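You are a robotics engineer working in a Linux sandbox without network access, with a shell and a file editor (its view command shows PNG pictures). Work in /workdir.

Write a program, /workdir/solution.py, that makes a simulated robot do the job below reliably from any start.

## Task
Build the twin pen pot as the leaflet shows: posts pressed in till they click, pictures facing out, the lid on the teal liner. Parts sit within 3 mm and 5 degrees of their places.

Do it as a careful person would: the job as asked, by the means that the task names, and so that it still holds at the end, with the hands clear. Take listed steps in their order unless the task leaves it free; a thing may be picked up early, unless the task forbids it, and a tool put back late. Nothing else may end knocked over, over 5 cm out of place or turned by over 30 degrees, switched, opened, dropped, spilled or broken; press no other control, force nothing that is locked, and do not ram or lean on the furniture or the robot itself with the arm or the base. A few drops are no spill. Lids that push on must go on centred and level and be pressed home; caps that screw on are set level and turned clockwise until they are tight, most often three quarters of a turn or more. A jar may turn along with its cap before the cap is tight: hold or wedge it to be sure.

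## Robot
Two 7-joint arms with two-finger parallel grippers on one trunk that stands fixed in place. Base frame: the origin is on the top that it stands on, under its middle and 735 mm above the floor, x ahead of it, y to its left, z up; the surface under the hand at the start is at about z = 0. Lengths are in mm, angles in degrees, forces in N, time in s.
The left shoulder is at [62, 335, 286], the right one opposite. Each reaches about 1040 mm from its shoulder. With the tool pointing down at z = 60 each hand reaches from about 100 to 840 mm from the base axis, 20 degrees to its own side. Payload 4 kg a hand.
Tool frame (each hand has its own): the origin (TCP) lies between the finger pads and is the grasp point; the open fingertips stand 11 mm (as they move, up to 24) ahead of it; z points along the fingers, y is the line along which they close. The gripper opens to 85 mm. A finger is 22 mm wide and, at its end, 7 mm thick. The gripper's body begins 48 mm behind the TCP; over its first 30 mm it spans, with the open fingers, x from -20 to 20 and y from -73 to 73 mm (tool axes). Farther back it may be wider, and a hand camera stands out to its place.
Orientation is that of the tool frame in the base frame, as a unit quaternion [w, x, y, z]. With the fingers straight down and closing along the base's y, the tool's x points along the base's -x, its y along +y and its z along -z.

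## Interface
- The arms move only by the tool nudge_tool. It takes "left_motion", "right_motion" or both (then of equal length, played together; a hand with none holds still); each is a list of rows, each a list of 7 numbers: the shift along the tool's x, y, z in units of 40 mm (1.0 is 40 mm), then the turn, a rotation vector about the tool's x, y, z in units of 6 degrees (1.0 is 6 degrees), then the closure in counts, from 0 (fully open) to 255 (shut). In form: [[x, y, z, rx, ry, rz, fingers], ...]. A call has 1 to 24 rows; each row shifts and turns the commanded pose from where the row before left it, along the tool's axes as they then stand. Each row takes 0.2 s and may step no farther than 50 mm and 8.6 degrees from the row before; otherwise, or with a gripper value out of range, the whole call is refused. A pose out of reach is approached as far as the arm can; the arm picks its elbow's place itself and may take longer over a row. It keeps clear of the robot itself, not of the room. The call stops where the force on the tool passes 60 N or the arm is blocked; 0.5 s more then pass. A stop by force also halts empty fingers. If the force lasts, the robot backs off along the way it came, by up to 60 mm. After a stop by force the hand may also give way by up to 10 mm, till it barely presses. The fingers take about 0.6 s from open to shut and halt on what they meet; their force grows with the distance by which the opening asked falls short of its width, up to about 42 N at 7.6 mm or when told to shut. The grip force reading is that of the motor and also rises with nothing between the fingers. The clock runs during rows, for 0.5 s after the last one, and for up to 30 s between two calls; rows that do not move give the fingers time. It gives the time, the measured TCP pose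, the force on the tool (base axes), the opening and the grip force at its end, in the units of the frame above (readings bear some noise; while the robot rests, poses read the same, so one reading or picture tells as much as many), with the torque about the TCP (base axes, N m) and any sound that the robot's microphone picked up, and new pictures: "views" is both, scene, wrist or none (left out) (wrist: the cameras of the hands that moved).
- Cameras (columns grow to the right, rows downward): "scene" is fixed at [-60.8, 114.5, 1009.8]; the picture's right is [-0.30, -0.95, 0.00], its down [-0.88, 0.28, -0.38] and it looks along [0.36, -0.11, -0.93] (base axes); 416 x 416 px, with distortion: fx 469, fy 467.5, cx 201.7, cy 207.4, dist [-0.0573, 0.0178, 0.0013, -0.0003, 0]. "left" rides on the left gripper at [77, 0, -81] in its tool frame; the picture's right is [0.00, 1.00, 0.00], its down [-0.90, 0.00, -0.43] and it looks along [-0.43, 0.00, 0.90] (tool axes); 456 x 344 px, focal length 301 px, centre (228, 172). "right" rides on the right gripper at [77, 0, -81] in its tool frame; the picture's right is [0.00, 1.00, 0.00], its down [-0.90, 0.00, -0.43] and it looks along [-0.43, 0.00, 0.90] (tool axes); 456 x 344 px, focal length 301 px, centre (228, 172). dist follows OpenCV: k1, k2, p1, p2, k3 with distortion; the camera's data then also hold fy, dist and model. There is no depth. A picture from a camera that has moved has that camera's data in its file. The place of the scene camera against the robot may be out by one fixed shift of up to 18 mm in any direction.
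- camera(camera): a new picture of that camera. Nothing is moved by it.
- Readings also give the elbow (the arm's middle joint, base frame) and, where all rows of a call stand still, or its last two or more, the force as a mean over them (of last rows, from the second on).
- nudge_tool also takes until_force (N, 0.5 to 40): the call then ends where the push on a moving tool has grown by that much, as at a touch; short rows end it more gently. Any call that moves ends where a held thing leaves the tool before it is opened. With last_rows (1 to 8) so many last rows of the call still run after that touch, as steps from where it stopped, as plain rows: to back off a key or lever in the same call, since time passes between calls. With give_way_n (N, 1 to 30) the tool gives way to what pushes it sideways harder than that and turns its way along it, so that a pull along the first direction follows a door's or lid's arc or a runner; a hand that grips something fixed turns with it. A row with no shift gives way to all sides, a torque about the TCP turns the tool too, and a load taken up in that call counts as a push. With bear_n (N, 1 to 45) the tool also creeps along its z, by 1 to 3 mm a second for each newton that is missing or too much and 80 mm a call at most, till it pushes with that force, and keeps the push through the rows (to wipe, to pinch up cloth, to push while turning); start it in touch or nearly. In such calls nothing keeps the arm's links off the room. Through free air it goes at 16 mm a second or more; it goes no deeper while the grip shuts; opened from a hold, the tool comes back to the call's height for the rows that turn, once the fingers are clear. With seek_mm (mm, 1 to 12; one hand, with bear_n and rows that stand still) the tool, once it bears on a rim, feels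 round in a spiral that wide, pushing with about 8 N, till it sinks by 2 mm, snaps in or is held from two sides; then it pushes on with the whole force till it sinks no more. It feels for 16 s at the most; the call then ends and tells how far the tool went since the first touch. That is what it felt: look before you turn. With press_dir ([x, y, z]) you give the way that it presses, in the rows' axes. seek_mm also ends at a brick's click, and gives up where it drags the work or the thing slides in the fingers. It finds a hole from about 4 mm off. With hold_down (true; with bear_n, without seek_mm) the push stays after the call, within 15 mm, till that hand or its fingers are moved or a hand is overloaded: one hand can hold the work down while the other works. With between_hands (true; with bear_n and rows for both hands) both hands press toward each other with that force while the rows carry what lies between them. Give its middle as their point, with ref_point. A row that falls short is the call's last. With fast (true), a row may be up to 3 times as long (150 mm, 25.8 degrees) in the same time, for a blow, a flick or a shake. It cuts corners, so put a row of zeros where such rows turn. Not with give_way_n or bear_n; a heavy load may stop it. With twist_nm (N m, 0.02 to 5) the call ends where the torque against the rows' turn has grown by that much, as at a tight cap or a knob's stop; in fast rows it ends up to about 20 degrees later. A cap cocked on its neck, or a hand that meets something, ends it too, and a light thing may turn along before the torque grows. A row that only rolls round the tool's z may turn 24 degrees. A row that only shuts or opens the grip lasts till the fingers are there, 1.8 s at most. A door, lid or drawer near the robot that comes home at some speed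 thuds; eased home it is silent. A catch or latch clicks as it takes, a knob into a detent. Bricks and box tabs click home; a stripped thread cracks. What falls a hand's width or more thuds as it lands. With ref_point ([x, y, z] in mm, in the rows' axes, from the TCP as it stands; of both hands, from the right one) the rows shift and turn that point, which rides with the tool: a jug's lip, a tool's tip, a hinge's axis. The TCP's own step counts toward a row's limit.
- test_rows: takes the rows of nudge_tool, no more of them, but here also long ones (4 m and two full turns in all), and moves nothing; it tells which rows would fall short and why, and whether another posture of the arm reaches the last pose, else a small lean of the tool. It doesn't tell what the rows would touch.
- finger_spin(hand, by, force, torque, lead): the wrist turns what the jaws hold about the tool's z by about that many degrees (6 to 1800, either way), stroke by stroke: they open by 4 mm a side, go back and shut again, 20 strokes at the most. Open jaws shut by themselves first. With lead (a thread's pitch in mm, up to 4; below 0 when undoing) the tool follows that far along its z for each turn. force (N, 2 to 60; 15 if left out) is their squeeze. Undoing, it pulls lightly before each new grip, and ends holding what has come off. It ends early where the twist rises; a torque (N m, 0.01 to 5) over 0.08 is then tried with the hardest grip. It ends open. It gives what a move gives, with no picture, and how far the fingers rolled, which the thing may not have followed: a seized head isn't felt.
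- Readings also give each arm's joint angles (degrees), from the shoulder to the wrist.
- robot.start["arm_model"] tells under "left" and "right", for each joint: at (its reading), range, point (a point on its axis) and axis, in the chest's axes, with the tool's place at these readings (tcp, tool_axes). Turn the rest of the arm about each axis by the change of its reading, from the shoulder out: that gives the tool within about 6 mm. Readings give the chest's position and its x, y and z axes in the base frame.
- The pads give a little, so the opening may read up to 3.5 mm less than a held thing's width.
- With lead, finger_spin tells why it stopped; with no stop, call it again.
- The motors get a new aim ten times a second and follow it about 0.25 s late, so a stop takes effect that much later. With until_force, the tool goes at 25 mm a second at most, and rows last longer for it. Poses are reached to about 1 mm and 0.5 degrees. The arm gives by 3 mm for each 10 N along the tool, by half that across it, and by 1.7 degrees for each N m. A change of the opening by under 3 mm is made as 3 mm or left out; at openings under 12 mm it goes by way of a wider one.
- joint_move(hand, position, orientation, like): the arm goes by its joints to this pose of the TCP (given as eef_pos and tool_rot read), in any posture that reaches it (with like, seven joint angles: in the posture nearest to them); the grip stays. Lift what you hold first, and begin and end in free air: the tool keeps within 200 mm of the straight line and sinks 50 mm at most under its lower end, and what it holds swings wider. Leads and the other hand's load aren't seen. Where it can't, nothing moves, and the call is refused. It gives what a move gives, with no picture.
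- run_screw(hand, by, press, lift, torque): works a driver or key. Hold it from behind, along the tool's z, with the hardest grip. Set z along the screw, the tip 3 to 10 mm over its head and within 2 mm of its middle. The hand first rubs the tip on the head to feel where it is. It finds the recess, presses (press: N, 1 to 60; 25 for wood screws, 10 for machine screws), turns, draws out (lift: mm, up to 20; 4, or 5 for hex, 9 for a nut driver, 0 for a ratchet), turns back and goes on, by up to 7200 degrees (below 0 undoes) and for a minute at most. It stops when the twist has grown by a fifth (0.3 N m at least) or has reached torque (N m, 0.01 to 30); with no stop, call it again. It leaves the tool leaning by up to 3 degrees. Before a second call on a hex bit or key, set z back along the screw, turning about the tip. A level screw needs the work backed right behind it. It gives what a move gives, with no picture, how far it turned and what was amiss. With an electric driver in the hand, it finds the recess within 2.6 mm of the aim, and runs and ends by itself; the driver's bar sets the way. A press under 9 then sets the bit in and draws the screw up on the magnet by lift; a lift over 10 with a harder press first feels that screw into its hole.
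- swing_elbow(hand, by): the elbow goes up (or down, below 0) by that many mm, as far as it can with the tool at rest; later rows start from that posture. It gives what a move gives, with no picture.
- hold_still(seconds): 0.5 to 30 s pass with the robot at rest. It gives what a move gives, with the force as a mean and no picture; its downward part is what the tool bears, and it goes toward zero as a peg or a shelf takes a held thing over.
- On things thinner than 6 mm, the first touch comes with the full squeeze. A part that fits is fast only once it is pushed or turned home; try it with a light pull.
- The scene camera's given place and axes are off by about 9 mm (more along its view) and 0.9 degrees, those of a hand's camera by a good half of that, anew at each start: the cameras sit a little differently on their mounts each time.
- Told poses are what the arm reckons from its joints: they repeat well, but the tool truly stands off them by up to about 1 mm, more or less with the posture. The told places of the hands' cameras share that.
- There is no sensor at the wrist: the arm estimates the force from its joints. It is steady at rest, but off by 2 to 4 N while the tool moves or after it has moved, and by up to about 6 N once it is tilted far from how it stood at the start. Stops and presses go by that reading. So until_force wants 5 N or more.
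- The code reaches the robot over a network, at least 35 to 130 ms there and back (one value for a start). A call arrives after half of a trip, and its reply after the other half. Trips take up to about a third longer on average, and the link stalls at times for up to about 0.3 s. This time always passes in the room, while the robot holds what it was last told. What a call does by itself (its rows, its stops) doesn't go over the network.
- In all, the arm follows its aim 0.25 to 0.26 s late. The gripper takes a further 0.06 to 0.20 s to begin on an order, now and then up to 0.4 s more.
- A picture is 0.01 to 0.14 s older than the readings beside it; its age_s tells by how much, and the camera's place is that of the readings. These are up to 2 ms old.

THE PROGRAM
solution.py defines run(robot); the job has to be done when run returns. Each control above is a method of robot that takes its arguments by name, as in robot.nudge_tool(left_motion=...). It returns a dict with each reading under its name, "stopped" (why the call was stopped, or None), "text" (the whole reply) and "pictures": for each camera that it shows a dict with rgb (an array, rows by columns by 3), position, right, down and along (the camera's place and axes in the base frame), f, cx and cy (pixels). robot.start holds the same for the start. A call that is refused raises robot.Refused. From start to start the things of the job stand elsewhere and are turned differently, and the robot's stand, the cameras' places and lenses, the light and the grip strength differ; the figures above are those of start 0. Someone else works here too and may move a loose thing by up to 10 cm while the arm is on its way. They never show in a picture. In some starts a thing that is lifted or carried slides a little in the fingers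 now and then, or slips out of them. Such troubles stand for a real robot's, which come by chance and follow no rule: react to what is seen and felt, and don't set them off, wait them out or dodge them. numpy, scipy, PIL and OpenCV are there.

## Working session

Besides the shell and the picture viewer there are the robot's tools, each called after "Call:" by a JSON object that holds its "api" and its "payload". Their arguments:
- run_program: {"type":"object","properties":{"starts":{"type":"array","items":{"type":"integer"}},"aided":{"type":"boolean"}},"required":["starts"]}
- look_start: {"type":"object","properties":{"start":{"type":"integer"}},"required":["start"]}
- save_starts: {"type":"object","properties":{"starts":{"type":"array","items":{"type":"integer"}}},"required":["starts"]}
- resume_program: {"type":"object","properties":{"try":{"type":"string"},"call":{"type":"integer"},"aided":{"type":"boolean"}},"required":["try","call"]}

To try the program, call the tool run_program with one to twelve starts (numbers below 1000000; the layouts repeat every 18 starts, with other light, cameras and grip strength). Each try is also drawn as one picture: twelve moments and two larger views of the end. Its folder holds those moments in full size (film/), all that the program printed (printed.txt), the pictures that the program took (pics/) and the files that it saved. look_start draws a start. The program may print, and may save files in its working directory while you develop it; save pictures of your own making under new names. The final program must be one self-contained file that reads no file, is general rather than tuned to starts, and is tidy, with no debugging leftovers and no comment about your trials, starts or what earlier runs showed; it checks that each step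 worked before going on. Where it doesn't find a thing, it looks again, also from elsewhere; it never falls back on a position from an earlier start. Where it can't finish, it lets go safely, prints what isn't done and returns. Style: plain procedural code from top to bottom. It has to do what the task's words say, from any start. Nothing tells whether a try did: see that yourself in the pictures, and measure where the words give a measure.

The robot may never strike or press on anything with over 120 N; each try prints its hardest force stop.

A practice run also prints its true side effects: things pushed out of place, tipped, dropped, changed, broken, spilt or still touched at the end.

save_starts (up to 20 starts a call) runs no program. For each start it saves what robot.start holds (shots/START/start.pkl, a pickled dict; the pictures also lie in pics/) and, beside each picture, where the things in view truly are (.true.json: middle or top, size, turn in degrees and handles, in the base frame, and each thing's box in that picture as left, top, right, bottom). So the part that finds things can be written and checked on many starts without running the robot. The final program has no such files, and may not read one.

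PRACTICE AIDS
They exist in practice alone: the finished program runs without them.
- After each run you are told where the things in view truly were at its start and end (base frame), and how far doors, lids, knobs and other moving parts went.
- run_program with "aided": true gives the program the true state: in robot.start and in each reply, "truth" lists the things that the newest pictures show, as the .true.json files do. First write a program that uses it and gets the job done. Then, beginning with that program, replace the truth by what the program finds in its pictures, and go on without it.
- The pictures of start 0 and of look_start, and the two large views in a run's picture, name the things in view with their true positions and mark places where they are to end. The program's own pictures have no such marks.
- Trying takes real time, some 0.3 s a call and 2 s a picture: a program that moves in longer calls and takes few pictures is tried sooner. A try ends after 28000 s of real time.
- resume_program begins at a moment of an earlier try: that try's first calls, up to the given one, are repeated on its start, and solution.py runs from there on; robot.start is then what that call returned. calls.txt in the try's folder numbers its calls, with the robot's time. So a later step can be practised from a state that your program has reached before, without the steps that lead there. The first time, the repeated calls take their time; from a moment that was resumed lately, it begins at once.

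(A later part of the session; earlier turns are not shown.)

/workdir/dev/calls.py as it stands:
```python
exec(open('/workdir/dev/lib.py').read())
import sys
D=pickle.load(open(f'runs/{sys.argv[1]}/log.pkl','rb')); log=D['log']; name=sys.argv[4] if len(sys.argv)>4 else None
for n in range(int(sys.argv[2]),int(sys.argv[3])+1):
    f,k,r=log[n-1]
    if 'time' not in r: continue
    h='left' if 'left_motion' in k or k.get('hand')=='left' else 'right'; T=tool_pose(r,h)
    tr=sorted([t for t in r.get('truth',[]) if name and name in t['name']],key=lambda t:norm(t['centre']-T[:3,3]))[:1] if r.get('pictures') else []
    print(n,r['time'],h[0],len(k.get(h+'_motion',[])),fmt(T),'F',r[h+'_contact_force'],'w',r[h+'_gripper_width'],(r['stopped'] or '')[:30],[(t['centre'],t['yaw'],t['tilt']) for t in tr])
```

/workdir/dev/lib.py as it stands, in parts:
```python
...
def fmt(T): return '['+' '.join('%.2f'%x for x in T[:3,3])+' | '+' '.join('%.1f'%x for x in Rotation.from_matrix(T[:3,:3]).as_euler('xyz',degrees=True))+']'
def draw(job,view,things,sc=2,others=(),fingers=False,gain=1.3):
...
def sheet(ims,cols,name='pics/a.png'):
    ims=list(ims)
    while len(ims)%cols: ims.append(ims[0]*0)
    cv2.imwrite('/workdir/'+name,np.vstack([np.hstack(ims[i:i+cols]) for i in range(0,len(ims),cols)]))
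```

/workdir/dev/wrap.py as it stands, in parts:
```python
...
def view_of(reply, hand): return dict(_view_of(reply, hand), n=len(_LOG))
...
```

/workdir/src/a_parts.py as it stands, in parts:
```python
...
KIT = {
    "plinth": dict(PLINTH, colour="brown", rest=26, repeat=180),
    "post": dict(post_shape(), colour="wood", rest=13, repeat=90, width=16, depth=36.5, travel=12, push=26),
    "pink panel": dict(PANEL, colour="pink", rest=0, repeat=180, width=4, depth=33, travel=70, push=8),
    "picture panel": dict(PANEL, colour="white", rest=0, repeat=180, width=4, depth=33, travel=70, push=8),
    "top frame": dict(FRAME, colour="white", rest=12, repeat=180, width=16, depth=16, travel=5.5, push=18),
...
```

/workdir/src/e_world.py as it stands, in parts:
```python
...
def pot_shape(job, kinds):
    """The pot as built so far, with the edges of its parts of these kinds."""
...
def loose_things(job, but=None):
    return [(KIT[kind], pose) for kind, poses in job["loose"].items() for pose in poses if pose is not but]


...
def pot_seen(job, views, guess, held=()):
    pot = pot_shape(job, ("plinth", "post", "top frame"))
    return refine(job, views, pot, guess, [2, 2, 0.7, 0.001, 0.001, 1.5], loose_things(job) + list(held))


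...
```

```bash
cd /workdir && awk '/== call 92/{f=1} f' runs/015_start4/printed.txt | grep -v '^ *$' | cut -c1-260 | head -60; python3 dev/calls.py 015_start4 92 104 post
```

```text
== call 92 t 304.0 post [32.00 64.00 0.00|0.0 0.0 0.0]
  #92 plan_grasp -> <post left G[0.00 0.00 -62.92|0.0 0.0 0.0] tool[336.00 280.00 84.84|180.0 0.0 90.0]>
   #94 refine (v94) wood -> ([335.40 279.50 21.63|0.0 0.0 -0.2],0.98)
  #94 sight v94 post -> [335.40 279.50 21.63|0.0 0.0 -0.2]
  #94 plan_grasp -> <post left G[0.00 0.00 -62.92|0.0 0.0 0.0] tool[335.41 279.50 84.55|-180.0 -0.0 89.8]>
  #97 close_on -> True
 #97 take post -> <post left G[0.37 0.00 -63.27|0.0 -0.2 0.0] tool[335.41 279.50 84.55|-180.0 -0.0 89.8]>
   #99 refine (v99)  -> ([310.05 99.17 34.49|0.0 -0.0 0.2],0.93)
   #99 grasp_seen -> [-0.40 0.25 63.79|180.0 0.1 -178.9]
   #99 refine (v99)  -> ([310.06 99.20 34.49|0.0 -0.0 0.2],0.98)
  #99 measure <post left G[0.40 0.25 -63.79|-0.0 -0.1 -1.1] tool[335.41 279.50 84.55|-180.0 -0.0 89.8] home[341.51 163.61 98.28|180.0 -0.1 91.3]> v99 -> True
 #99 carry -> True
   #99 short_of_home -> 133.32
      ! 100 324.1 left [341.6, 163.7, 207.9] F [-0.1, -0.5, 0.5] w 0.0 ['heard: thud', 'stopped in row 8 (left hand): the held thing left the tool; the commanded pose is now the ']
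   #102 measure <post left G[0.40 0.25 -63.79|-0.0 -0.1 -1.1] tool[335.41 279.50 84.55|-180.0 -0.0 89.8] home[341.51 163.61 98.28|180.0 -0.1 91.3]> v102 -> False
  #102 line_up -> False
 #102 insert -> False
  #108 refine (v104,v105,v106,v107,v108) wood -> ([341.25 163.31 35.10|-0.2 -0.2 0.4],0.31)
  #108 refine (v104,v105,v106,v107,v108) wood -> ([341.18 163.50 36.94|-0.4 0.3 0.0],0.29)
  #108 refine (v104,v105,v106,v107,v108) wood -> ([341.63 163.25 41.13|0.4 -0.6 0.4],0.30)
  #108 refine (v104,v105,v106,v107,v108) wood -> ([341.19 163.48 41.99|0.5 -0.5 0.2],0.27)
  #108 find_stray (v104,v105,v106,v107,v108) -> ([342.25 158.24 42.21|-1.7 40.2 -91.8],0.92)
  #112 refine (v109,v110,v111,v112) wood -> ([341.31 163.44 34.77|0.2 0.2 0.6],0.22)
  #112 refine (v109,v110,v111,v112) wood -> ([341.59 163.06 38.45|0.4 0.3 0.6],0.27)
  #112 refine (v109,v110,v111,v112) wood -> ([341.54 162.80 41.79|0.6 0.4 0.3],0.29)
  #112 refine (v109,v110,v111,v112) wood -> ([341.67 162.97 43.62|-0.3 -0.4 0.1],0.25)
  #112 find_stray (v109,v110,v111,v112) -> ([342.26 158.16 42.19|-1.8 40.4 -92.0],0.92)
 #112 locate post [32.00 64.00 0.00|0.0 0.0 0.0] [341.6 163.9 112.6] -> None
  #112 plan_grasp -> <post left G[7.50 0.00 -63.40|0.0 -8.0 0.0] tool[342.82 117.86 91.70|178.4 32.4 -91.7]>
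   #114 refine (v114) wood -> ([343.23 159.38 42.15|-1.8 40.4 -93.0],0.87)
  #114 sight v114 post -> [343.23 159.38 42.15|-1.8 40.4 -93.0]
  #114 plan_grasp -> <post left G[7.50 0.00 -63.40|0.0 -8.0 0.0] tool[343.13 119.08 91.67|178.4 32.4 -92.7]>
  #117 close_on -> True
 #117 take post -> <post left G[7.14 0.00 -63.55|0.0 -7.9 0.0] tool[343.13 119.08 91.67|178.4 32.4 -92.7]>
   #119 refine (v119)  -> ([309.29 99.20 34.76|0.0 -0.0 -1.1],0.08)
  #119 measure <post left G[7.14 0.00 -63.55|0.0 -7.9 0.0] tool[343.13 119.08 91.67|178.4 32.4 -92.7]> v119 -> False
      ! 121 392.1 right [335.4, 38.9, 259.4] F [0.1, 0.4, 0.6] w 85.3 ['heard: thud']
   #125 refine (v121,v122,v123,v124,v125)  -> ([305.63 211.41 33.85|-0.0 0.0 -1.5],0.20)
   #125 refine (v121,v122,v123,v124,v125)  -> ([178.73 -14.34 33.40|-0.0 -0.0 0.7],0.18)
   #125 refine (v121,v122,v123,v124,v125)  -> ([310.03 99.05 33.24|0.0 -0.0 0.1],0.05)
   #129 refine (v126,v127,v128,v129)  -> ([305.16 228.65 36.43|-0.0 -0.0 0.4],0.24)
   #129 refine (v126,v127,v128,v129)  -> ([433.33 228.77 33.39|-0.0 0.0 -0.0],0.28)
   #129 refine (v126,v127,v128,v129)  -> ([309.21 98.65 34.74|0.0 -0.0 0.1],0.05)
Not done: the pot can't be found. Still to set in: post, post, pink panel, pink panel, pink panel, picture panel, picture panel, picture panel, picture panel, top frame, teal liner, red liner, lid
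      ! 133 436.3 left [387.8, -47.5, 84.4] F [0.1, -0.2, 0.9] w 15.9 ['stopped in row 18 (left hand): the force on the tool changed by as much as was asked; the ']
#135 set_down <post left G[7.14 0.00 -63.55|0.0 -7.9 0.0] tool[343.13 119.08 91.67|178.4 32.4 -92.7]> -> None
END built 4 real 669 s cpu 78 {'left': '[1.86 -1.47 2.07|-0.1 0.0 0.1]', 'right': '[-3.38 -1.85 -6.79|-0.3 0.8 -0.3]'}
92 304.0 l 4 [286.10 99.70 167.70 | 179.9 7.8 0.2] F [-0.6, 0.3, -1.2] w 28.1  [([278.0, 99.0, 67.0], -90.0, 0)]
93 308.5 r 13 [361.90 -538.80 290.80 | -179.7 0.0 -53.6] F [-0.1, 1.1, -1.6] w 85.3  []
94 312.0 l 15 [336.40 280.10 156.80 | 179.7 0.3 89.9] F [0.0, -0.5, -0.9] w 28.1  [([335.0, 232.0, 54.0], -90.0, 0)]
95 313.7 l 3 [336.00 279.90 129.60 | -179.8 -0.2 89.8] F [-0.2, -1.4, 0.8] w 28.1  []
96 316.3 l 10 [335.30 279.60 84.90 | -179.8 -0.2 89.8] F [-1.0, -0.5, 1.6] w 28.1  []
97 317.5 l 1 [335.20 279.70 84.90 | -179.8 -0.2 89.8] F [-1.2, -0.6, 1.6] w 15.9  []
98 318.9 l 4 [335.70 279.20 100.50 | -179.9 -0.2 89.8] F [-0.8, -0.6, -0.7] w 15.9  []
99 321.6 l 11 [342.50 162.40 231.60 | -179.8 -0.4 90.2] F [-0.4, 0.1, -0.4] w 15.9  [([342.0, 99.0, 67.0], -91.0, 0)]
100 324.1 l 24 [341.60 163.70 207.90 | 179.8 -0.1 91.5] F [-0.1, -0.5, 0.5] w 0.0 stopped in row 8 (left hand):  []
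101 329.5 l 24 [341.00 163.20 112.40 | 179.8 -0.1 91.5] F [-0.5, 0.3, 0.6] w 0.0  []
102 330.9 l 4 [341.60 163.90 112.60 | 179.8 -0.1 91.5] F [-0.5, 0.3, 0.6] w 0.0  [([342.0, 99.0, 67.0], -91.0, 0)]
103 332.1 l 3 [341.30 164.10 153.30 | 179.7 0.0 91.5] F [-0.5, 0.2, 0.5] w 0.0  []
104 334.9 l 11 [286.30 236.50 277.70 | -179.7 7.9 127.7] F [0.1, 0.4, -0.4] w 85.3  [([335.0, 232.0, 54.0], -90.0, 0)]
```

```bash
cd /workdir && awk '/== call 291/{f=1} f' runs/015_start1/printed.txt | grep -v '^ *$' | cut -c1-240 | head -40; python3 dev/calls.py 015_start1 296 306 "red liner"
```

```text
== call 291 t 753.5 red liner [0.00 32.00 0.00|0.0 0.0 90.0]
  #291 plan_grasp -> <red liner left G[0.00 0.00 -98.58|0.0 0.0 0.0] tool[435.00 124.00 107.02|180.0 0.0 -0.0]>
   #292 refine (v292) red -> ([434.85 124.29 8.98|-0.0 0.1 -0.2],0.97)
  #292 sight v292 red liner -> [434.85 124.29 8.98|-0.0 0.1 -0.2]
  #292 plan_grasp -> <red liner left G[0.00 0.00 -98.58|0.0 0.0 0.0] tool[435.09 124.33 107.56|-179.9 0.0 89.8]>
   #293 refine (v293) red -> ([434.61 124.84 9.42|-0.2 0.0 -0.0],0.97)
  #293 sight v293 red liner -> [434.61 124.84 9.42|-0.2 0.0 -0.0]
  #293 plan_grasp -> <red liner left G[0.00 0.00 -98.58|0.0 0.0 0.0] tool[434.69 125.16 108.00|-180.0 0.2 90.0]>
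  #296 close_on -> True
 #296 take red liner -> <red liner left G[0.34 0.00 -98.88|0.0 0.1 0.0] tool[434.69 125.16 108.00|-180.0 0.2 90.0]>
   #298 refine (v298)  -> ([311.56 98.28 33.13|0.0 0.0 0.1],0.92)
   #298 grasp_seen -> [-0.66 0.06 99.75|-180.0 0.1 -179.4]
   #298 refine (v298)  -> ([310.97 98.52 33.15|0.0 0.0 -0.1],0.97)
  #298 measure <red liner left G[0.66 0.06 -99.75|0.0 -0.1 -0.6] tool[434.69 125.16 108.00|-180.0 0.2 90.0] home[311.04 131.03 132.89|-180.0 -0.1 90.5]> v298 -> True
 #298 carry -> True
   #298 short_of_home -> 112.61
    #300 refine (v300)  -> ([311.74 97.88 32.42|0.0 0.0 0.0],0.87)
    #300 grasp_seen -> [-1.09 -0.04 99.77|179.9 0.2 -179.4]
    #300 refine (v300)  -> ([311.22 97.98 32.44|0.0 0.0 0.0],0.92)
   #300 measure <red liner left G[1.09 -0.04 -99.77|-0.1 -0.2 -0.6] tool[434.69 125.16 108.00|-180.0 0.2 90.0] home[311.13 130.75 132.21|179.9 -0.2 90.6]> v300 -> True
  #300 line_up -> True
      ! 301 778.1 left [311.0, 131.1, 207.1] F [2.5, 3.0, 2.6] w 46.4 ['stopped in row 12 (left hand): the force on the tool changed by as much as was asked; the ']
   #301 short_of_home -> 74.89
  #301 lower_in -> 74.89
   #302 short_of_home -> 79.09
    #303 refine (v303)  -> ([311.70 98.27 35.76|0.0 0.0 -0.1],0.90)
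    #305 refine (v305)  -> ([313.20 97.72 39.23|0.0 0.0 -0.2],0.73)
    #305 grasp_seen -> [-0.15 -0.31 99.92|179.8 -0.2 -179.3]
    #305 refine (v303)  -> ([311.43 98.27 35.79|0.0 0.0 -0.2],0.96)
   #305 measure <red liner left G[0.15 -0.31 -99.92|-0.2 0.2 -0.7] tool[434.69 125.16 108.00|-180.0 0.2 90.0] home[311.54 130.82 135.71|179.8 0.2 90.5]> v303 -> True
    #306 refine (v306)  -> ([312.13 98.09 40.38|0.0 0.0 0.4],0.83)
    #307 refine (v307)  -> ([312.22 99.39 42.15|0.0 0.0 -0.5],0.69)
    #307 grasp_seen -> [-0.06 -0.20 99.33|179.8 -0.3 -179.4]
    #307 refine (v306)  -> ([312.11 98.06 40.40|0.0 0.0 0.4],0.99)
   #307 measure <red liner left G[0.06 -0.20 -99.33|-0.2 0.3 -0.6] tool[434.69 125.16 108.00|-180.0 0.2 90.0] home[311.72 130.64 139.73|179.8 0.3 91.1]> v306 -> True
    #308 refine (v308)  -> ([311.95 98.18 41.43|0.0 0.0 0.2],0.71)
    #309 refine (v309)  -> ([313.87 97.53 41.44|0.0 0.0 -0.7],0.53)
    #309 grasp_seen -> [0.43 -0.32 99.13|179.6 -0.3 -179.1]
    #309 refine (v308)  -> ([312.03 96.88 41.45|0.0 0.0 0.3],0.87)
   #309 measure <red liner left G[-0.43 -0.32 -99.13|-0.4 0.3 -0.9] tool[434.69 125.16 108.00|-180.0 0.2 90.0] home[311.51 128.95 140.58|179.6 0.3 91.3]> v308 -> True
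296 765.3 l 1 [435.00 125.60 108.30 | -179.9 0.2 90.3] F [0.9, 0.4, 0.3] w 46.4  []
297 766.6 l 4 [434.80 125.10 124.50 | -179.9 0.2 90.3] F [0.0, 0.3, 1.7] w 46.4  []
298 769.2 l 10 [312.00 130.10 245.50 | -179.8 -0.0 90.5] F [0.6, 2.4, 1.2] w 46.4  [([312.0, 128.0, 190.0], -90.0, 0)]
299 772.1 l 10 [311.10 131.00 212.70 | 179.7 -0.2 90.4] F [0.5, 0.1, -0.8] w 46.4  []
300 774.7 l 10 [311.50 131.00 211.70 | 179.7 -0.2 90.4] F [0.1, 0.8, 0.5] w 46.4  [([312.0, 130.0, 156.0], -90.0, 1)]
301 778.1 l 24 [311.00 131.10 207.10 | -179.8 -0.1 90.4] F [2.5, 3.0, 2.6] w 46.4 stopped in row 12 (left hand): []
302 779.1 l 2 [310.50 130.60 211.30 | -179.8 -0.1 90.4] F [0.8, 0.8, 0.3] w 46.4  []
303 781.6 l 10 [310.50 130.30 210.80 | 179.7 -0.3 90.4] F [0.4, 1.8, -0.9] w 46.4  [([311.0, 129.0, 155.0], -90.0, 1)]
304 787.1 r 24 [447.20 -85.00 302.80 | 179.4 39.9 -54.8] F [-0.2, -1.2, -0.2] w 85.2  []
305 788.1 r 2 [447.20 -84.80 303.10 | 179.5 40.4 -54.7] F [0.2, -1.0, -0.4] w 85.2  [([311.0, 129.0, 155.0], -90.0, 1)]
306 792.0 l 10 [311.30 131.10 214.80 | -179.9 0.2 90.9] F [0.4, 0.4, -2.1] w 46.4  [([312.0, 129.0, 159.0], -89.0, 0)]
```

```bash
cd /workdir && python3 dev/calls.py 015_start4 112 122 plinth; ls runs/015_start4 runs/015_start4/pics | head -80 | tr '\n' ' '; cat > /tmp/s.py <<'EOF'
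exec(open('/workdir/dev/lib.py').read())
import sys
D=pickle.load(open(f'runs/{sys.argv[1]}/log.pkl','rb')); log=D['log']
ims=[]
for n in map(int,sys.argv[2:]):
    r=log[n-1][2]
    for h,p in r['pictures'].items():
        im=cv2.resize(np.clip(p['rgb'][:,:,::-1]*1.3,0,255).astype(np.uint8),(456,344)); cv2.putText(im,f'{n}{h[0]}',(4,16),0,.5,(0,255,255),1); ims.append(im)
sheet(ims,min(3,len(ims)))
EOF
cp /tmp/s.py dev/show.py; python3 dev/show.py 015_start4 109 111 114 119 121 122
```

```text
112 363.4 l 13 [349.40 169.70 229.80 | -179.9 8.0 80.0] F [0.0, -0.5, -0.1] w 85.3  [([310.0, 99.0, 22.0], -90.0, 0)]
113 372.7 l 24 [344.40 100.60 164.30 | -173.0 27.9 -73.0] F [-1.3, -1.5, 0.9] w 29.9  []
114 374.3 l 5 [343.90 93.80 157.20 | 178.5 32.4 -91.5] F [-0.4, -0.6, 1.6] w 29.9  [([310.0, 99.0, 22.0], -90.0, 0)]
115 376.1 l 3 [343.60 94.80 129.80 | 178.4 32.5 -92.6] F [-1.2, -2.5, 2.1] w 29.9  []
116 378.8 l 10 [343.00 119.30 91.80 | 178.4 32.5 -92.6] F [-2.2, -1.8, 0.5] w 29.9  []
117 380.0 l 1 [342.70 119.20 91.90 | 178.4 32.5 -92.6] F [-3.6, -1.8, 1.3] w 15.9  []
118 381.4 l 4 [344.00 119.20 108.40 | 178.6 32.7 -92.5] F [-0.9, -1.4, -2.4] w 15.9  []
119 384.5 l 13 [342.70 164.70 231.70 | 179.8 -7.5 -89.5] F [-0.4, 0.5, -3.1] w 15.9  [([311.0, 103.0, 185.0], -90.0, 37)]
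120 387.4 l 11 [360.70 541.00 289.20 | -179.9 -0.7 -89.5] F [-0.5, -1.0, 0.6] w 15.9  []
121 392.1 r 17 [335.40 38.90 259.40 | -179.7 8.2 -65.6] F [0.1, 0.4, 0.6] w 85.3  [([301.0, 515.0, 21.0], -96.0, 6)]
122 395.4 r 13 [377.10 105.90 257.50 | 179.8 8.0 5.9] F [0.5, 1.1, 0.4] w 85.3  [([301.0, 515.0, 21.0], -96.0, 6)]
runs/015_start4: calls.txt film film.png log.pkl pics printed.txt solution.py  runs/015_start4/pics: 000_left.json 000_left.png 000_right.json 000_right.png 000_scene.json 000_scene.png 004_right.json 004_right.png 006_right.json 006_right.png 007_right.json 007_right.png 009_right.json 009_right.png 011_right.json 011_right.png 013_right.json 013_right.png 015_right.json 015_right.png 019_left.json 019_left.png 020_left.json 020_left.png 022_left.json 022_left.png 023_left.json 023_left.png 025_left.json 025_left.png 027_left.json 027_left.png 029_left.json 029_left.png 033_left.json 033_left.png 039_left.json 039_left.png 043_left.json 043_left.png 050_left.json 050_left.png 053_right.json 053_right.png 059_right.json 059_right.png 063_right.json 063_right.png 071_right.json 071_right.png 073_left.json 073_left.png 079_left.json 079_left.png 083_left.json 083_left.png 086_left.json 086_left.png 089_right.json 089_right.png 090_left.json 090_left.png 091_right.json 091_right.png 098_left.json 098_left.png 100_left.json 100_left.png 106_left.json 106_left.png 
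```

View /workdir/pics/a.png

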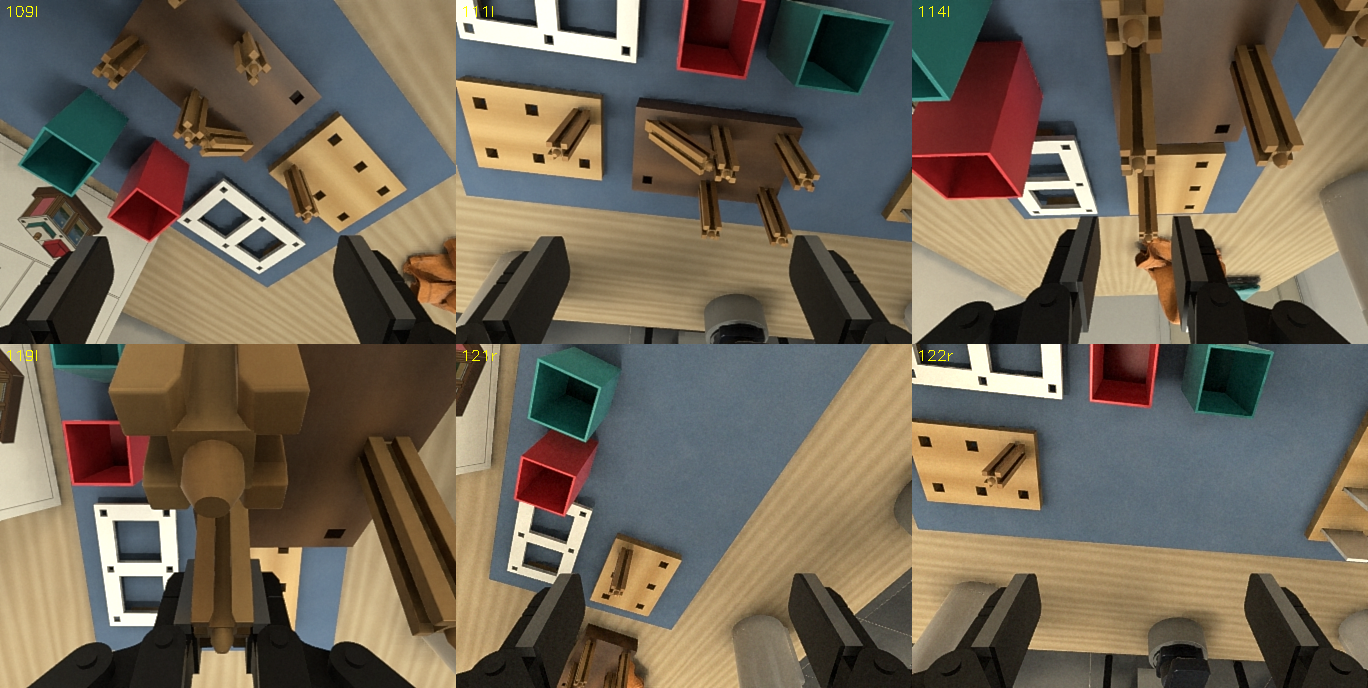

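```bash
cd /workdir && cat > dev/pz.py <<'EOF'
exec(open('/workdir/dev/lib.py').read())
import sys
for run in sys.argv[1:]:
    D=pickle.load(open(f'runs/{run}/log.pkl','rb'))
    print(run,'mat %.1f'%D['job']['mat'],' '.join('%s%.1f'%(c[3][0][:2],c[2]['plinth'][2,3]) for c in D['calls'] if c[0]=='fit_part'),'end %.1f'%D['job']['plinth'][2,3])
EOF
python3 dev/pz.py 015_start{1,12,11,7,8,13,14}; for s in 1 12 11 7 8 13 14; do echo "-- $s"; grep -h "measure <\(top\|teal\|red\|lid\)\|lower_in\|push_through" runs/015_start$s/printed.txt | awk '/top frame/{f=1} f' | sed 's/ tool\[[^]]*\]//; s/|[^]]*\]/]/g' | cut -c1-110 | grep -v "False" | awk '/measure/{m=$0;next}{print m, "||", $2,$4; m=""}' | head -9; done
```

```text
015_start1 mat 8.4 po34.4 po34.1 po34.6 po34.5 po34.4 po34.3 pi34.5 pi33.9 pi34.1 pi33.9 pi34.2 pi34.0 pi34.6 to34.1 te34.6 re35.1 end 41.4
015_start12 mat 8.5 po34.5 po34.0 po33.9 po34.3 po34.2 po34.3 pi34.1 pi34.4 pi34.4 pi34.2 pi34.5 pi34.6 pi34.6 to34.0 te34.4 re34.7 end 36.8
015_start11 mat 8.6 po34.6 po34.7 po35.0 po35.0 po34.5 po34.4 pi34.1 pi34.9 pi35.3 pi35.0 pi35.1 pi35.1 pi34.5 to34.9 te34.9 re34.4 li39.9 end 39.7
015_start7 mat 8.7 po34.7 po34.6 po34.2 po34.6 po34.6 po34.7 pi34.6 pi35.0 pi35.1 pi35.3 pi35.0 pi35.0 pi34.5 to35.1 te34.5 re35.8 li34.4 end 35.0
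015_start8 mat 8.4 po34.4 po34.1 po34.3 po34.3 po34.4 po34.1 pi34.0 pi33.9 pi34.0 pi34.0 pi34.1 pi34.1 pi34.1 to34.1 te34.1 re34.2 li34.3 end 35.0
015_start13 mat 9.3 po35.3 po35.0 po34.6 po34.6 po35.3 po35.1 pi35.3 pi34.8 pi34.6 pi34.6 pi35.0 pi34.6 pi34.6 to35.0 te35.1 re36.1 li34.6 end 35.5
015_start14 mat 8.9 po34.9 po34.7 po34.7 po35.0 po34.8 po34.6 pi35.0 pi34.8 pi35.0 pi35.5 pi35.3 pi34.8 pi35.1 to35.1 te34.5 re35.1 li34.5 end 34.3
-- 1
   #266 measure <top frame left G[0.47 -0.82 -13.33] home[311.78 98.01 117.89]> v266 -> True || lower_in 0.31
   #281 measure <teal liner left G[0.51 -0.77 -98.51] home[311.79 66.24 132.35]> v281 -> True || lower_in 73.35
 || push_through 0.55
   #300 measure <red liner left G[1.09 -0.04 -99.77] home[311.13 130.75 132.21]> v300 -> True || lower_in 74.89
-- 12
   #266 measure <top frame left G[0.59 0.28 -14.17] home[314.10 97.38 118.62]> v266 -> True || lower_in -0.22
   #280 measure <teal liner left G[1.29 0.45 -98.72] home[313.61 65.41 133.21]> v280 -> True || lower_in 72.49
 || push_through -0.21
   #299 measure <red liner left G[0.66 0.55 -99.61] home[313.04 128.87 130.36]> v299 -> True || lower_in 76.14
   #307 measure <red liner left G[-0.15 0.27 -99.20] home[312.41 128.19 131.81]> v306 -> True || lower_in 74.79
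-- 11
   #317 measure <top frame left G[0.37 0.06 -14.09] home[313.20 100.20 118.52]> v317 -> True || lower_in 0.28
   #331 measure <teal liner left G[-1.51 -0.41 -104.35] home[311.49 68.70 139.27]> v331 -> True || lower_in 72.33
 || push_through -0.77
   #355 measure <red liner left G[1.30 0.15 -99.01] home[313.38 133.27 132.35]> v355 -> True || lower_in 74.35
   #495 measure <red liner left G[0.46 0.32 -99.47] home[315.32 128.86 138.96]> v495 -> True || lower_in 72.84
 || push_through -0.86
   #560 measure <lid left G[0.26 1.05 -29.90] home[312.37 63.28 157.64]> v560 -> True || lower_in 0.26
-- 7
   #344 measure <top frame left G[-0.59 0.84 -13.23] home[309.13 95.65 118.14]> v344 -> True || lower_in -0.24
   #358 measure <teal liner left G[0.99 0.23 -99.06] home[309.47 64.11 134.04]> v358 -> True || lower_in 72.66
 || push_through -0.14
   #376 measure <red liner left G[-0.40 0.02 -98.72] home[309.40 127.64 133.22]> v376 -> True || lower_in 72.78
 || push_through 0.18
   #394 measure <lid left G[2.14 0.20 -28.76] home[309.83 64.14 153.00]> v394 -> True || lower_in -1.20
-- 8
   #258 measure <top frame left G[-1.01 -0.40 -16.33] home[309.80 98.13 120.59]> v258 -> True || lower_in 0.01
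   #273 measure <teal liner left G[0.54 -0.67 -99.44] home[310.61 66.03 133.64]> v273 -> True || lower_in 72.76
 || push_through 0.06
   #291 measure <red liner left G[-0.04 0.80 -98.78] home[311.19 131.68 132.73]> v291 -> True || lower_in 73.27
 || push_through 0.47
   #309 measure <lid left G[-0.24 0.23 -29.32] home[311.64 65.46 152.88]> v309 -> True || lower_in -0.88
-- 13
   #259 measure <top frame left G[1.13 -0.36 -13.49] home[311.40 96.11 118.94]> v259 -> True || lower_in -0.34
   #273 measure <teal liner left G[-0.14 -0.28 -98.80] home[310.29 64.32 133.76]> v273 -> True || lower_in 72.94
 || push_through -0.06
   #292 measure <red liner left G[1.17 -0.08 -99.18] home[309.14 129.27 133.45]> v292 -> True || lower_in 73.85
 || push_through 0.15
   #310 measure <lid left G[-0.54 -0.38 -29.17] home[308.94 64.45 153.30]> v310 -> True || lower_in -0.30
-- 14
   #313 measure <top frame left G[0.02 -0.54 -13.81] home[309.70 96.67 118.45]> v313 -> True || lower_in 0.05
   #328 measure <teal liner left G[-0.41 0.18 -100.21] home[309.79 64.94 134.70]> v328 -> True || lower_in 72.70
 || push_through -0.50
   #354 measure <red liner left G[1.53 -1.30 -99.88] home[310.11 130.31 133.35]> v354 -> True || lower_in 73.35
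 || push_through 0.95
   #372 measure <lid left G[0.71 -0.38 -29.17] home[310.72 64.70 151.86]> v372 -> True || lower_in 0.24
```

```bash
cd /workdir && cat > /tmp/t.py <<'EOF'
exec(open('/workdir/dev/lib.py').read())
ims=[]
for run,ns in (('015_start12',(297,299)),('015_start1',(298,300))):
    D=pickle.load(open(f'runs/{run}/log.pkl','rb')); log=D['log']
    for c in D['calls']:
        if c[0]=='measure' and c[3][1] in ns:
            job=c[2]; load=dict(c[3][0]); load['part']=KIT[load['kind']]; v=view_of(log[c[3][1]-1][2],load['hand'])
            held=[(load['part'],v['tool']@load['grasp']),(dict(solids=v['fingers']),v['tool'])]
            print(run,c[3][1],fmt(job['plinth']),[(t['name'],t['centre'],t['yaw'],t['tilt']) for t in log[c[3][1]-1][2]['truth'] if 'plinth' in t['name'] or 'frame' in t['name']or 'liner' in t['name']])
            p,s=pot_seen(job,[v],job['plinth'],held); print('  ',fmt(p),s)
            ims.append(draw(job,v,[(pot_shape(job,("plinth","post","top frame")),p)],sc=2,others=held+loose_things(job))[100:688,130:780])
sheet(ims,2)
EOF
python3 /tmp/t.py
```

```text
015_start12 299 [313.98 96.71 31.04 | 0.0 -0.0 0.2] [('pen pot plinth', [313.0, 97.0, 22.0], -90.0, 0), ('white top frame', [312.0, 98.0, 108.0], -90.0, 0), ('red liner', [313.0, 129.0, 154.0], -90.0, 1), ('teal liner', [313.0, 65.0, 79.0], -90.0, 0), ('liner lid', [255.0, -262.0, 21.0], -90.0, 0)]
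   [314.16 96.70 30.75 | 0.0 -0.0 0.2] 0.8479740920510371
015_start1 298 [311.65 98.46 35.12 | 0.0 0.0 -0.1] [('pen pot plinth', [312.0, 98.0, 22.0], -90.0, 0), ('white top frame', [311.0, 98.0, 108.0], -90.0, 0), ('red liner', [312.0, 128.0, 190.0], -90.0, 0), ('teal liner', [312.0, 65.0, 79.0], -90.0, 0), ('liner lid', [255.0, -262.0, 21.0], -90.0, 0)]
   [311.56 98.28 33.13 | 0.0 0.0 0.1] 0.915524834621424
015_start1 300 [311.56 98.28 33.13 | 0.0 0.0 0.1] [('pen pot plinth', [312.0, 98.0, 22.0], -90.0, 0), ('white top frame', [311.0, 98.0, 108.0], -90.0, 0), ('red liner', [312.0, 130.0, 156.0], -90.0, 1), ('teal liner', [312.0, 65.0, 79.0], -90.0, 0), ('liner lid', [255.0, -262.0, 21.0], -90.0, 0)]
   [311.74 97.88 32.42 | 0.0 0.0 0.0] 0.8663618610090336
```

View /workdir/pics/a.png

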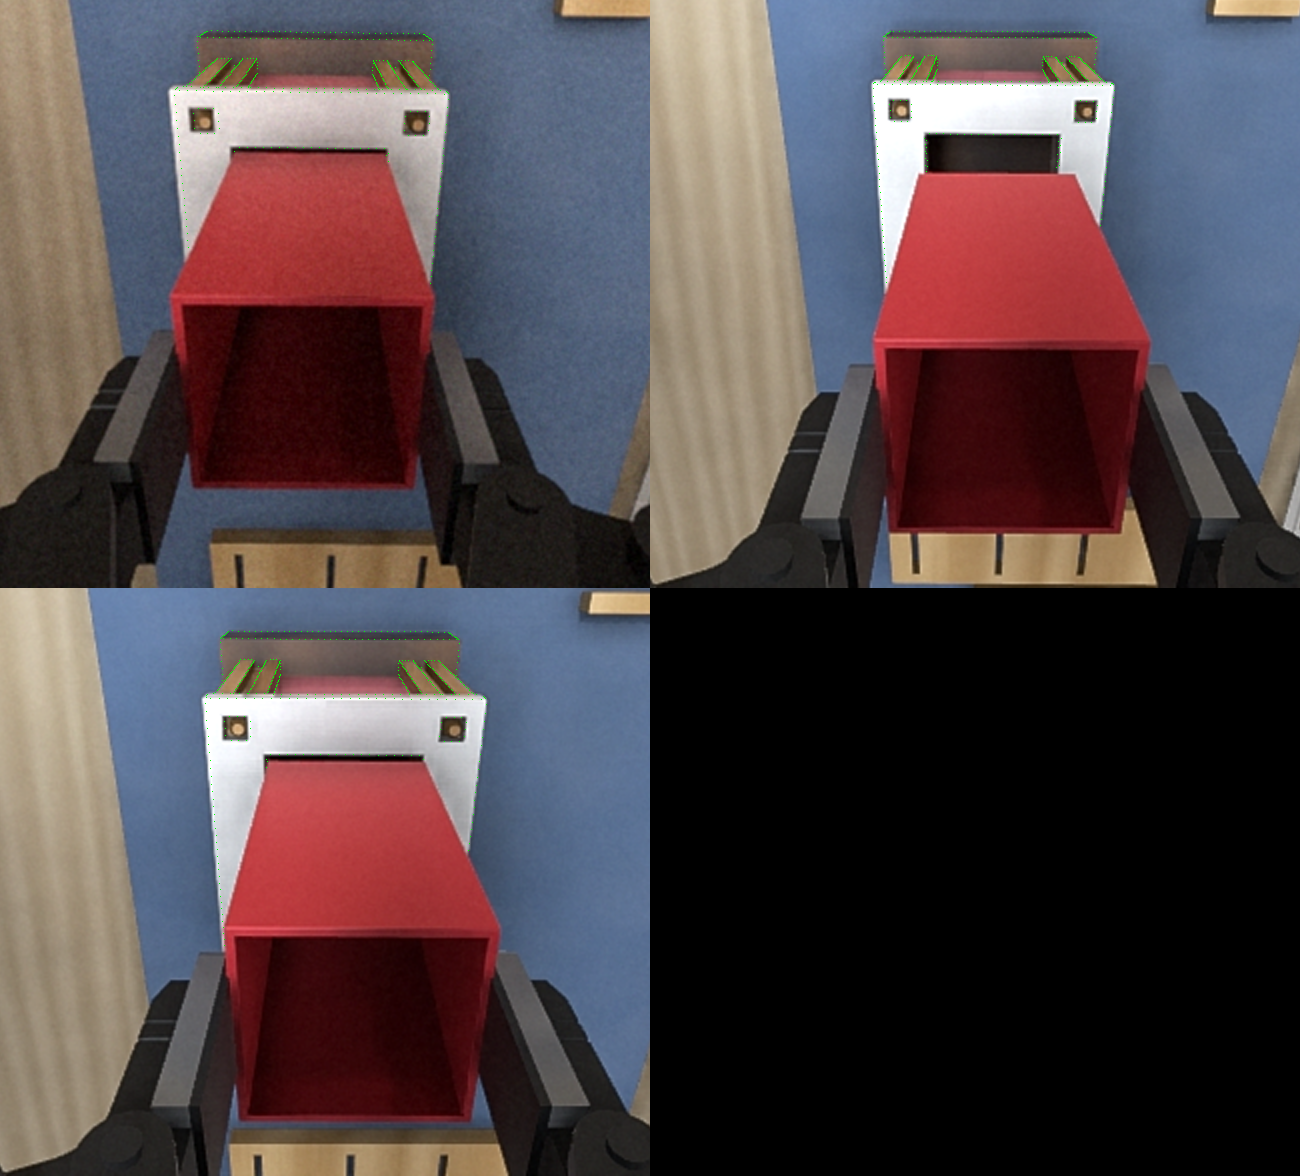

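```bash
cd /workdir && for a in "1 24 36" "11 63 72" "12 86 93" "4 57 64" "14 38 46"; do set -- $a; echo "-- $1"; python3 dev/calls.py 015_start$1 $2 $3 plinth | cut -c1-170; done
```

```text
-- 1
24 135.6 r 4 [279.80 279.40 101.70 | -179.8 -8.3 89.5] F [1.2, -0.2, -1.5] w 16.0  []
25 138.9 r 14 [341.40 32.10 218.50 | 179.8 -8.5 90.0] F [1.1, -0.2, -0.1] w 16.0  [([310.0, 98.0, 22.0], -90.0, 0)]
26 144.8 r 24 [341.20 33.20 113.80 | -179.7 -8.3 89.9] F [0.9, -0.9, 1.3] w 16.0  []
27 147.4 r 10 [341.80 33.10 113.10 | -179.7 -8.3 89.9] F [0.1, 0.6, 1.1] w 16.0  [([310.0, 98.0, 22.0], -90.0, 0)]
28 150.4 r 10 [341.60 33.60 114.20 | -179.8 -7.9 89.4] F [0.3, -0.1, 1.2] w 16.0  [([310.0, 98.0, 22.0], -90.0, 0)]
29 154.0 r 18 [342.10 34.40 110.00 | -179.8 -7.8 89.9] F [1.6, -0.2, 0.0] w 16.0 stopped in row 13 (right hand) []
30 154.9 r 2 [341.80 34.70 115.80 | -179.7 -7.9 89.9] F [0.7, 0.8, -0.5] w 16.0  []
31 157.5 r 10 [341.70 33.80 114.90 | 179.9 -8.4 90.0] F [0.6, -0.8, 1.5] w 16.0  [([310.0, 98.0, 22.0], -90.0, 0)]
32 160.1 l 10 [443.00 282.80 303.30 | -179.8 39.8 54.0] F [-0.2, 2.4, -4.4] w 85.2  [([310.0, 98.0, 22.0], -90.0, 0)]
33 164.9 r 10 [342.40 32.80 114.00 | -179.8 -7.6 91.2] F [-0.7, 0.2, -0.3] w 16.0  [([310.0, 98.0, 22.0], -90.0, 0)]
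34 165.7 l 1 [442.90 282.80 303.30 | -179.9 39.8 53.8] F [-0.3, 2.3, -4.4] w 85.2  [([310.0, 98.0, 22.0], -90.0, 0)]
35 170.7 r 10 [341.60 33.40 113.00 | 179.7 -8.2 90.4] F [-0.1, -0.1, 0.7] w 16.0  [([310.0, 98.0, 22.0], -90.0, 0)]
36 171.4 l 1 [442.90 282.80 303.30 | -179.9 39.8 53.8] F [-0.2, 2.4, -4.4] w 85.2  [([310.0, 98.0, 22.0], -90.0, 0)]
-- 11
63 235.9 r 1 [279.70 276.80 84.70 | -179.9 -7.9 89.7] F [-1.1, -0.8, 0.3] w 16.1  []
64 237.2 r 4 [279.90 277.20 101.00 | -179.9 -7.9 89.7] F [-1.0, 0.9, 0.1] w 16.1  []
65 240.4 r 13 [342.70 95.80 231.30 | 180.0 -7.8 90.1] F [0.1, 0.8, 0.6] w 16.1  [([312.0, 99.0, 22.0], -90.0, 0)]
66 246.3 r 24 [343.20 95.00 125.50 | 180.0 -7.8 90.1] F [-1.6, 1.1, 0.3] w 16.1  []
67 247.5 r 3 [342.80 94.60 112.80 | 180.0 -7.8 90.1] F [-0.6, 0.4, -0.3] w 16.1  []
68 250.1 r 10 [343.60 95.00 112.20 | 180.0 -7.8 90.1] F [-1.1, 1.9, 0.1] w 16.1  [([312.0, 99.0, 22.0], -90.0, 0)]
69 253.2 r 10 [343.90 96.00 114.20 | -179.5 -7.6 90.0] F [-0.8, -0.1, 0.1] w 16.1  [([312.0, 99.0, 22.0], -90.0, 0)]
70 256.9 r 18 [344.00 96.60 109.40 | 179.9 -7.8 91.1] F [-0.2, 0.9, -0.3] w 16.1 stopped in row 13 (right hand) []
71 257.9 r 2 [344.00 97.10 114.20 | -180.0 -7.9 91.0] F [-0.8, -0.2, -1.2] w 16.1  []
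72 260.5 r 10 [344.40 96.60 114.20 | -179.6 -7.7 90.4] F [0.4, -0.7, -0.3] w 16.1  [([312.0, 99.0, 22.0], -90.0, 0)]
-- 12
86 284.7 l 24 [343.00 159.50 125.60 | 179.9 0.1 -91.3] F [-0.3, 1.5, 1.0] w 16.1  []
87 285.9 l 3 [343.80 159.90 113.40 | 179.9 0.1 -91.1] F [0.0, 1.3, 1.2] w 16.1  []
88 288.5 l 10 [343.40 160.50 112.40 | 179.9 0.1 -91.1] F [0.7, 0.2, -1.1] w 16.1  [([312.0, 97.0, 22.0], -90.0, 0)]
89 291.7 l 10 [343.50 159.50 112.80 | 179.9 0.1 -89.7] F [0.2, 1.0, -1.9] w 16.1  [([312.0, 97.0, 22.0], -90.0, 0)]
90 295.2 l 18 [343.30 158.20 108.80 | -179.4 -0.1 -89.7] F [-3.0, 0.5, -0.8] w 16.1 stopped in row 12 (left hand): []
91 296.2 l 2 [343.60 158.50 113.20 | -179.4 -0.1 -89.7] F [-0.3, 0.6, 1.0] w 16.1  []
92 298.8 l 10 [343.10 159.70 113.10 | 179.9 0.1 -90.1] F [-0.4, 2.0, 1.3] w 16.1  [([312.0, 97.0, 22.0], -90.0, 0)]
93 302.2 r 14 [447.00 -88.10 305.70 | -179.6 39.8 -53.9] F [-0.1, -3.0, -1.4] w 85.3  [([312.0, 97.0, 22.0], -90.0, 0)]
-- 4
57 214.8 l 24 [346.10 99.30 127.30 | 179.8 8.0 -0.6] F [-0.3, -0.2, 1.5] w 15.9  []
58 215.9 l 3 [345.90 99.50 114.80 | 179.8 8.0 -0.6] F [-0.4, -0.8, 0.6] w 15.9  []
59 218.5 l 10 [345.90 99.70 114.10 | 179.8 8.0 -0.6] F [-0.3, -0.9, 0.5] w 15.9  [([310.0, 99.0, 22.0], -90.0, 0)]
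60 222.1 l 18 [345.30 98.80 110.30 | 180.0 7.6 -0.5] F [0.4, -0.8, 1.4] w 15.9 stopped in row 13 (left hand): []
61 223.1 l 2 [345.20 99.10 114.00 | 180.0 7.6 -0.6] F [0.6, -0.8, 0.9] w 15.9  []
62 225.6 l 10 [345.60 99.60 114.20 | -179.6 7.9 -1.0] F [0.2, -0.6, 0.7] w 15.9  [([310.0, 99.0, 22.0], -90.0, 0)]
63 231.1 r 24 [442.60 -85.70 305.20 | -179.8 39.9 -53.8] F [-0.8, 1.4, -0.2] w 85.3  []
64 232.1 r 2 [442.70 -86.20 305.30 | -179.6 40.0 -53.7] F [-0.8, 1.5, 0.1] w 85.3  [([310.0, 99.0, 22.0], -90.0, 0)]
-- 14
38 171.3 l 24 [278.20 31.60 127.10 | 179.8 7.8 -90.1] F [-0.2, 0.2, 0.1] w 16.1  []
39 172.5 l 3 [278.20 31.30 115.80 | 179.8 7.8 -90.1] F [-1.0, -0.2, 2.1] w 16.1  []
40 175.1 l 10 [278.30 31.50 114.30 | 179.8 7.8 -90.1] F [1.2, -0.7, 0.6] w 16.1  [([310.0, 97.0, 22.0], -90.0, 0)]
41 178.8 l 18 [278.10 31.40 110.60 | 179.9 7.8 -89.6] F [-0.2, -1.0, 0.8] w 16.1 stopped in row 13 (left hand): []
42 179.8 l 2 [278.20 31.60 114.10 | 179.9 7.8 -89.6] F [0.1, -0.3, 0.0] w 16.1  []
43 182.4 l 10 [278.30 31.60 113.90 | 179.9 7.8 -89.6] F [-0.1, -1.1, 0.3] w 16.1  [([310.0, 97.0, 22.0], -90.0, 0)]
44 186.1 r 15 [442.80 -84.30 304.80 | -180.0 40.0 -53.5] F [0.8, 0.3, -0.7] w 85.2  [([310.0, 97.0, 22.0], -90.0, 0)]
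45 191.3 l 10 [278.50 32.50 113.80 | 179.9 7.8 -89.1] F [0.6, -0.7, 1.2] w 16.1  [([310.0, 97.0, 22.0], -90.0, 0)]
46 192.2 r 1 [442.80 -84.50 304.80 | -180.0 40.0 -53.5] F [0.9, 0.3, -0.9] w 85.2  [([310.0, 97.0, 22.0], -90.0, 0)]
```

```bash
cd /workdir && awk '/== call 127/{f=1} /== call 176/{f=0} f' runs/015_start11/printed.txt | grep "grasp_seen\|!\|line_up\|measure" | sed 's/ tool\[[^]]*\]//' | cut -c1-170 | head -14; python3 dev/calls.py 015_start11 134 146 "pink" | cut -c1-150; awk '/== call 64/{f=1} /== call 149/{f=0} f' runs/015_start7/printed.txt | grep "plan_any\|plan_grasp -> <\|!\|plan_meeting\|close_on\|sight\|hand_over\|grasp_seen" | cut -c1-190
```

```text
   #135 grasp_seen -> [1.19 0.14 57.83|179.8 -0.2 -179.9]
  #135 measure <pink panel right G[-1.19 0.14 -57.83|-0.2 0.2 -0.1] home[314.46 162.87 92.61|179.8 0.2 -179.8]> v134 -> True
    #138 grasp_seen -> [1.63 0.17 58.21|179.9 -0.2 179.3]
   #138 measure <pink panel right G[-1.63 0.17 -58.21|-0.1 0.2 0.7] home[314.58 162.74 93.04|179.9 0.2 179.4]> v137 -> True
    #140 grasp_seen -> [1.77 -0.14 58.34|179.9 -0.2 -179.8]
   #140 measure <pink panel right G[-1.77 -0.14 -58.34|-0.1 0.2 -0.2] home[315.08 163.13 93.25|179.9 0.2 -179.7]> v139 -> True
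    #142 grasp_seen -> [1.45 -0.08 57.07|180.0 -0.1 179.9]
   #142 measure <pink panel right G[-1.45 -0.08 -57.07|-0.0 0.1 0.1] home[314.61 163.05 91.96|180.0 0.1 -180.0]> v141 -> True
    #144 grasp_seen -> [1.49 0.11 59.22|179.9 -0.2 -180.0]
   #144 measure <pink panel right G[-1.49 0.11 -59.22|-0.1 0.2 -0.0] home[314.74 162.92 94.09|179.9 0.2 -179.8]> v143 -> True
  #144 line_up -> False
      ! 147 445.0 right [330.9, -60.4, 76.6] F [-1.8, -0.5, 0.2] w 3.9 ['stopped in row 12 (right hand): the force on the tool changed by as much as was asked; the']
   #166 grasp_seen -> [-0.15 -0.26 59.87|180.0 0.5 -179.2]
  #166 measure <pink panel right G[0.15 -0.26 -59.87|-0.0 -0.5 -0.8] home[313.80 163.40 94.65|180.0 -0.5 -179.1]> v165 -> True
134 411.6 r 19 [313.30 163.30 212.20 | 179.8 0.3 179.9] F [-0.8, 0.7, -1.3] w 3.9  [([312.0, 164.0, 188.0], 0.0, 0)]
135 415.3 l 15 [446.20 284.00 304.80 | 179.8 40.0 53.9] F [2.1, -1.6, -1.7] w 85.1  [([312.0, 164.0, 188.0], 0.0, 0)]
136 419.2 r 13 [314.60 163.00 165.80 | 179.8 0.3 -179.7] F [-0.7, 1.1, -0.3] w 3.9  []
137 421.7 r 10 [314.90 162.90 164.90 | 179.8 0.3 -179.7] F [-2.2, 1.0, -0.4] w 3.9  [([314.0, 163.0, 140.0], 0.0, 0)]
138 422.6 l 1 [446.20 284.30 304.80 | 179.8 40.0 53.9] F [2.0, -1.5, -1.7] w 85.1  [([314.0, 163.0, 140.0], 0.0, 0)]
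139 425.9 r 10 [314.20 162.80 165.50 | 179.9 0.2 179.7] F [-0.7, 0.8, -0.6] w 3.9  [([313.0, 163.0, 141.0], 0.0, 0)]
140 426.8 l 1 [446.20 284.30 304.80 | 179.8 40.0 53.9] F [2.1, -1.6, -1.7] w 85.1  [([313.0, 163.0, 141.0], 0.0, 0)]
141 430.1 r 10 [315.00 163.40 166.70 | 179.9 0.2 -179.9] F [-1.6, 2.1, -0.7] w 3.9  [([314.0, 164.0, 143.0], 0.0, 0)]
142 431.0 l 1 [446.20 284.30 304.80 | 179.8 40.0 53.9] F [2.1, -1.6, -1.7] w 85.1  [([314.0, 164.0, 143.0], 0.0, 0)]
143 434.3 r 10 [314.60 162.30 164.60 | -179.9 -0.2 -179.9] F [-1.6, 0.7, -0.4] w 3.9  [([313.0, 163.0, 140.0], 0.0, 0)]
144 435.1 l 1 [446.20 284.20 304.80 | 179.8 40.0 53.9] F [2.1, -1.6, -1.8] w 85.1  [([313.0, 163.0, 141.0], 0.0, 0)]
145 438.1 l 8 [358.70 539.80 290.30 | 179.9 -0.1 54.3] F [-1.6, -1.7, -1.7] w 85.1  []
146 442.0 r 17 [330.80 -60.80 92.80 | 180.0 0.3 179.7] F [-0.9, 0.2, -1.6] w 3.9  []
  #64 plan_grasp -> <post left G[-7.50 0.00 -63.40|0.0 8.0 0.0] tool[280.39 279.00 85.49|180.0 8.0 -0.0]>
  #65 sight v65 post -> [279.42 278.97 21.53|0.0 0.0 -0.0]
  #65 plan_grasp -> <post left G[-7.50 0.00 -63.40|0.0 8.0 0.0] tool[280.82 278.93 85.36|-180.0 8.0 0.0]>
  #68 close_on -> True
      ! 70 246.9 left [279.2, 122.4, 231.7] F [-0.6, -0.2, 0.5] w 0.0 ['heard: thud', 'stopped in row 10 (left hand): the held thing left the tool; the commanded pose is now the']
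  #80 plan_grasp -> <post left G[0.00 0.00 -62.92|0.0 0.0 0.0] tool[280.73 183.65 83.33|180.0 0.0 91.6]>
  #81 sight v81 post -> [280.36 183.67 20.37|0.0 0.0 1.6]
  #81 plan_grasp -> <post left G[0.00 0.00 -62.92|0.0 0.0 0.0] tool[280.37 183.66 83.29|-180.0 -0.0 91.6]>
  #84 close_on -> True
      ! 86 291.3 left [276.9, 94.3, 231.5] F [-0.5, 0.0, 0.6] w 0.0 ['heard: thud', 'stopped in row 11 (left hand): the held thing left the tool; the commanded pose is now the']
  #96 plan_any_grasp -> <post left G[50.00 -0.00 -26.92|90.0 0.0 -90.0] tool[292.62 155.24 69.32|-179.9 -0.0 75.2]>
  #97 sight v97 post -> [279.68 106.85 42.22|90.0 -0.1 165.4]
  #97 plan_any_grasp -> <post left G[50.00 -0.00 -26.92|90.0 0.0 -90.0] tool[292.37 155.19 69.19|-179.9 -0.0 75.4]>
  #100 close_on -> True
  #101 plan_meeting -> None
 #101 hand_over <post left G[49.68 -0.00 -27.35|89.9 -0.0 -90.0] tool[292.37 155.19 69.19|-179.9 -0.0 75.4]> -> None
      ! 104 346.7 left [433.9, -75.5, 43.5] F [-0.7, 0.9, 2.0] w 15.9 ['stopped in row 17 (left hand): the force on the tool changed by as much as was asked; the ']
  #117 plan_any_grasp -> <post right G[-20.00 0.00 -26.92|-0.0 90.0 0.0] tool[409.53 -60.86 43.49|-179.5 0.1 150.4]>
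  #118 sight v118 post -> [392.24 -51.11 16.48|-77.2 89.4 -106.8]
  #118 plan_any_grasp -> <post right G[-20.00 0.00 -26.92|-0.0 90.0 0.0] tool[409.71 -60.73 43.44|-179.5 0.1 150.4]>
  #121 close_on -> True
  #122 plan_meeting -> ([391.92 -48.72 240.07|-180.0 45.0 -90.0],[391.92 1.00 251.86|135.1 0.0 -0.0])
  #124 grasp_seen -> [18.65 -0.04 26.46|-104.0 -89.8 103.4]
  #129 close_on -> True
 #133 hand_over <post right G[-18.65 -0.04 -26.46|76.0 89.8 76.6] tool[409.71 -60.73 43.44|-179.5 0.1 150.4]> -> <post left G[0.08 0.00 -63.04|0.0 -0.1 0.0] tool[391.51 -0.88 251.31|135.1 0.
   #137 grasp_seen -> [0.99 -0.79 62.16|179.9 -0.5 -179.6]
    #141 grasp_seen -> [0.03 -0.99 62.81|180.0 0.4 -179.8]
    #143 grasp_seen -> [-0.18 -0.69 62.37|-180.0 0.5 -179.9]
      ! 144 468.2 left [277.8, 95.5, 98.8] F [-0.4, 0.7, 1.8] w 15.9 ['stopped in row 15 (left hand): the force on the tool changed by as much as was asked; the ']
      ! 145 471.1 left [277.7, 95.9, 97.5] F [-2.2, 0.8, 2.5] w 15.9 ['heard: snap', 'stopped in row 12 (left hand): the force on the tool changed by as much as was asked; the ']
```

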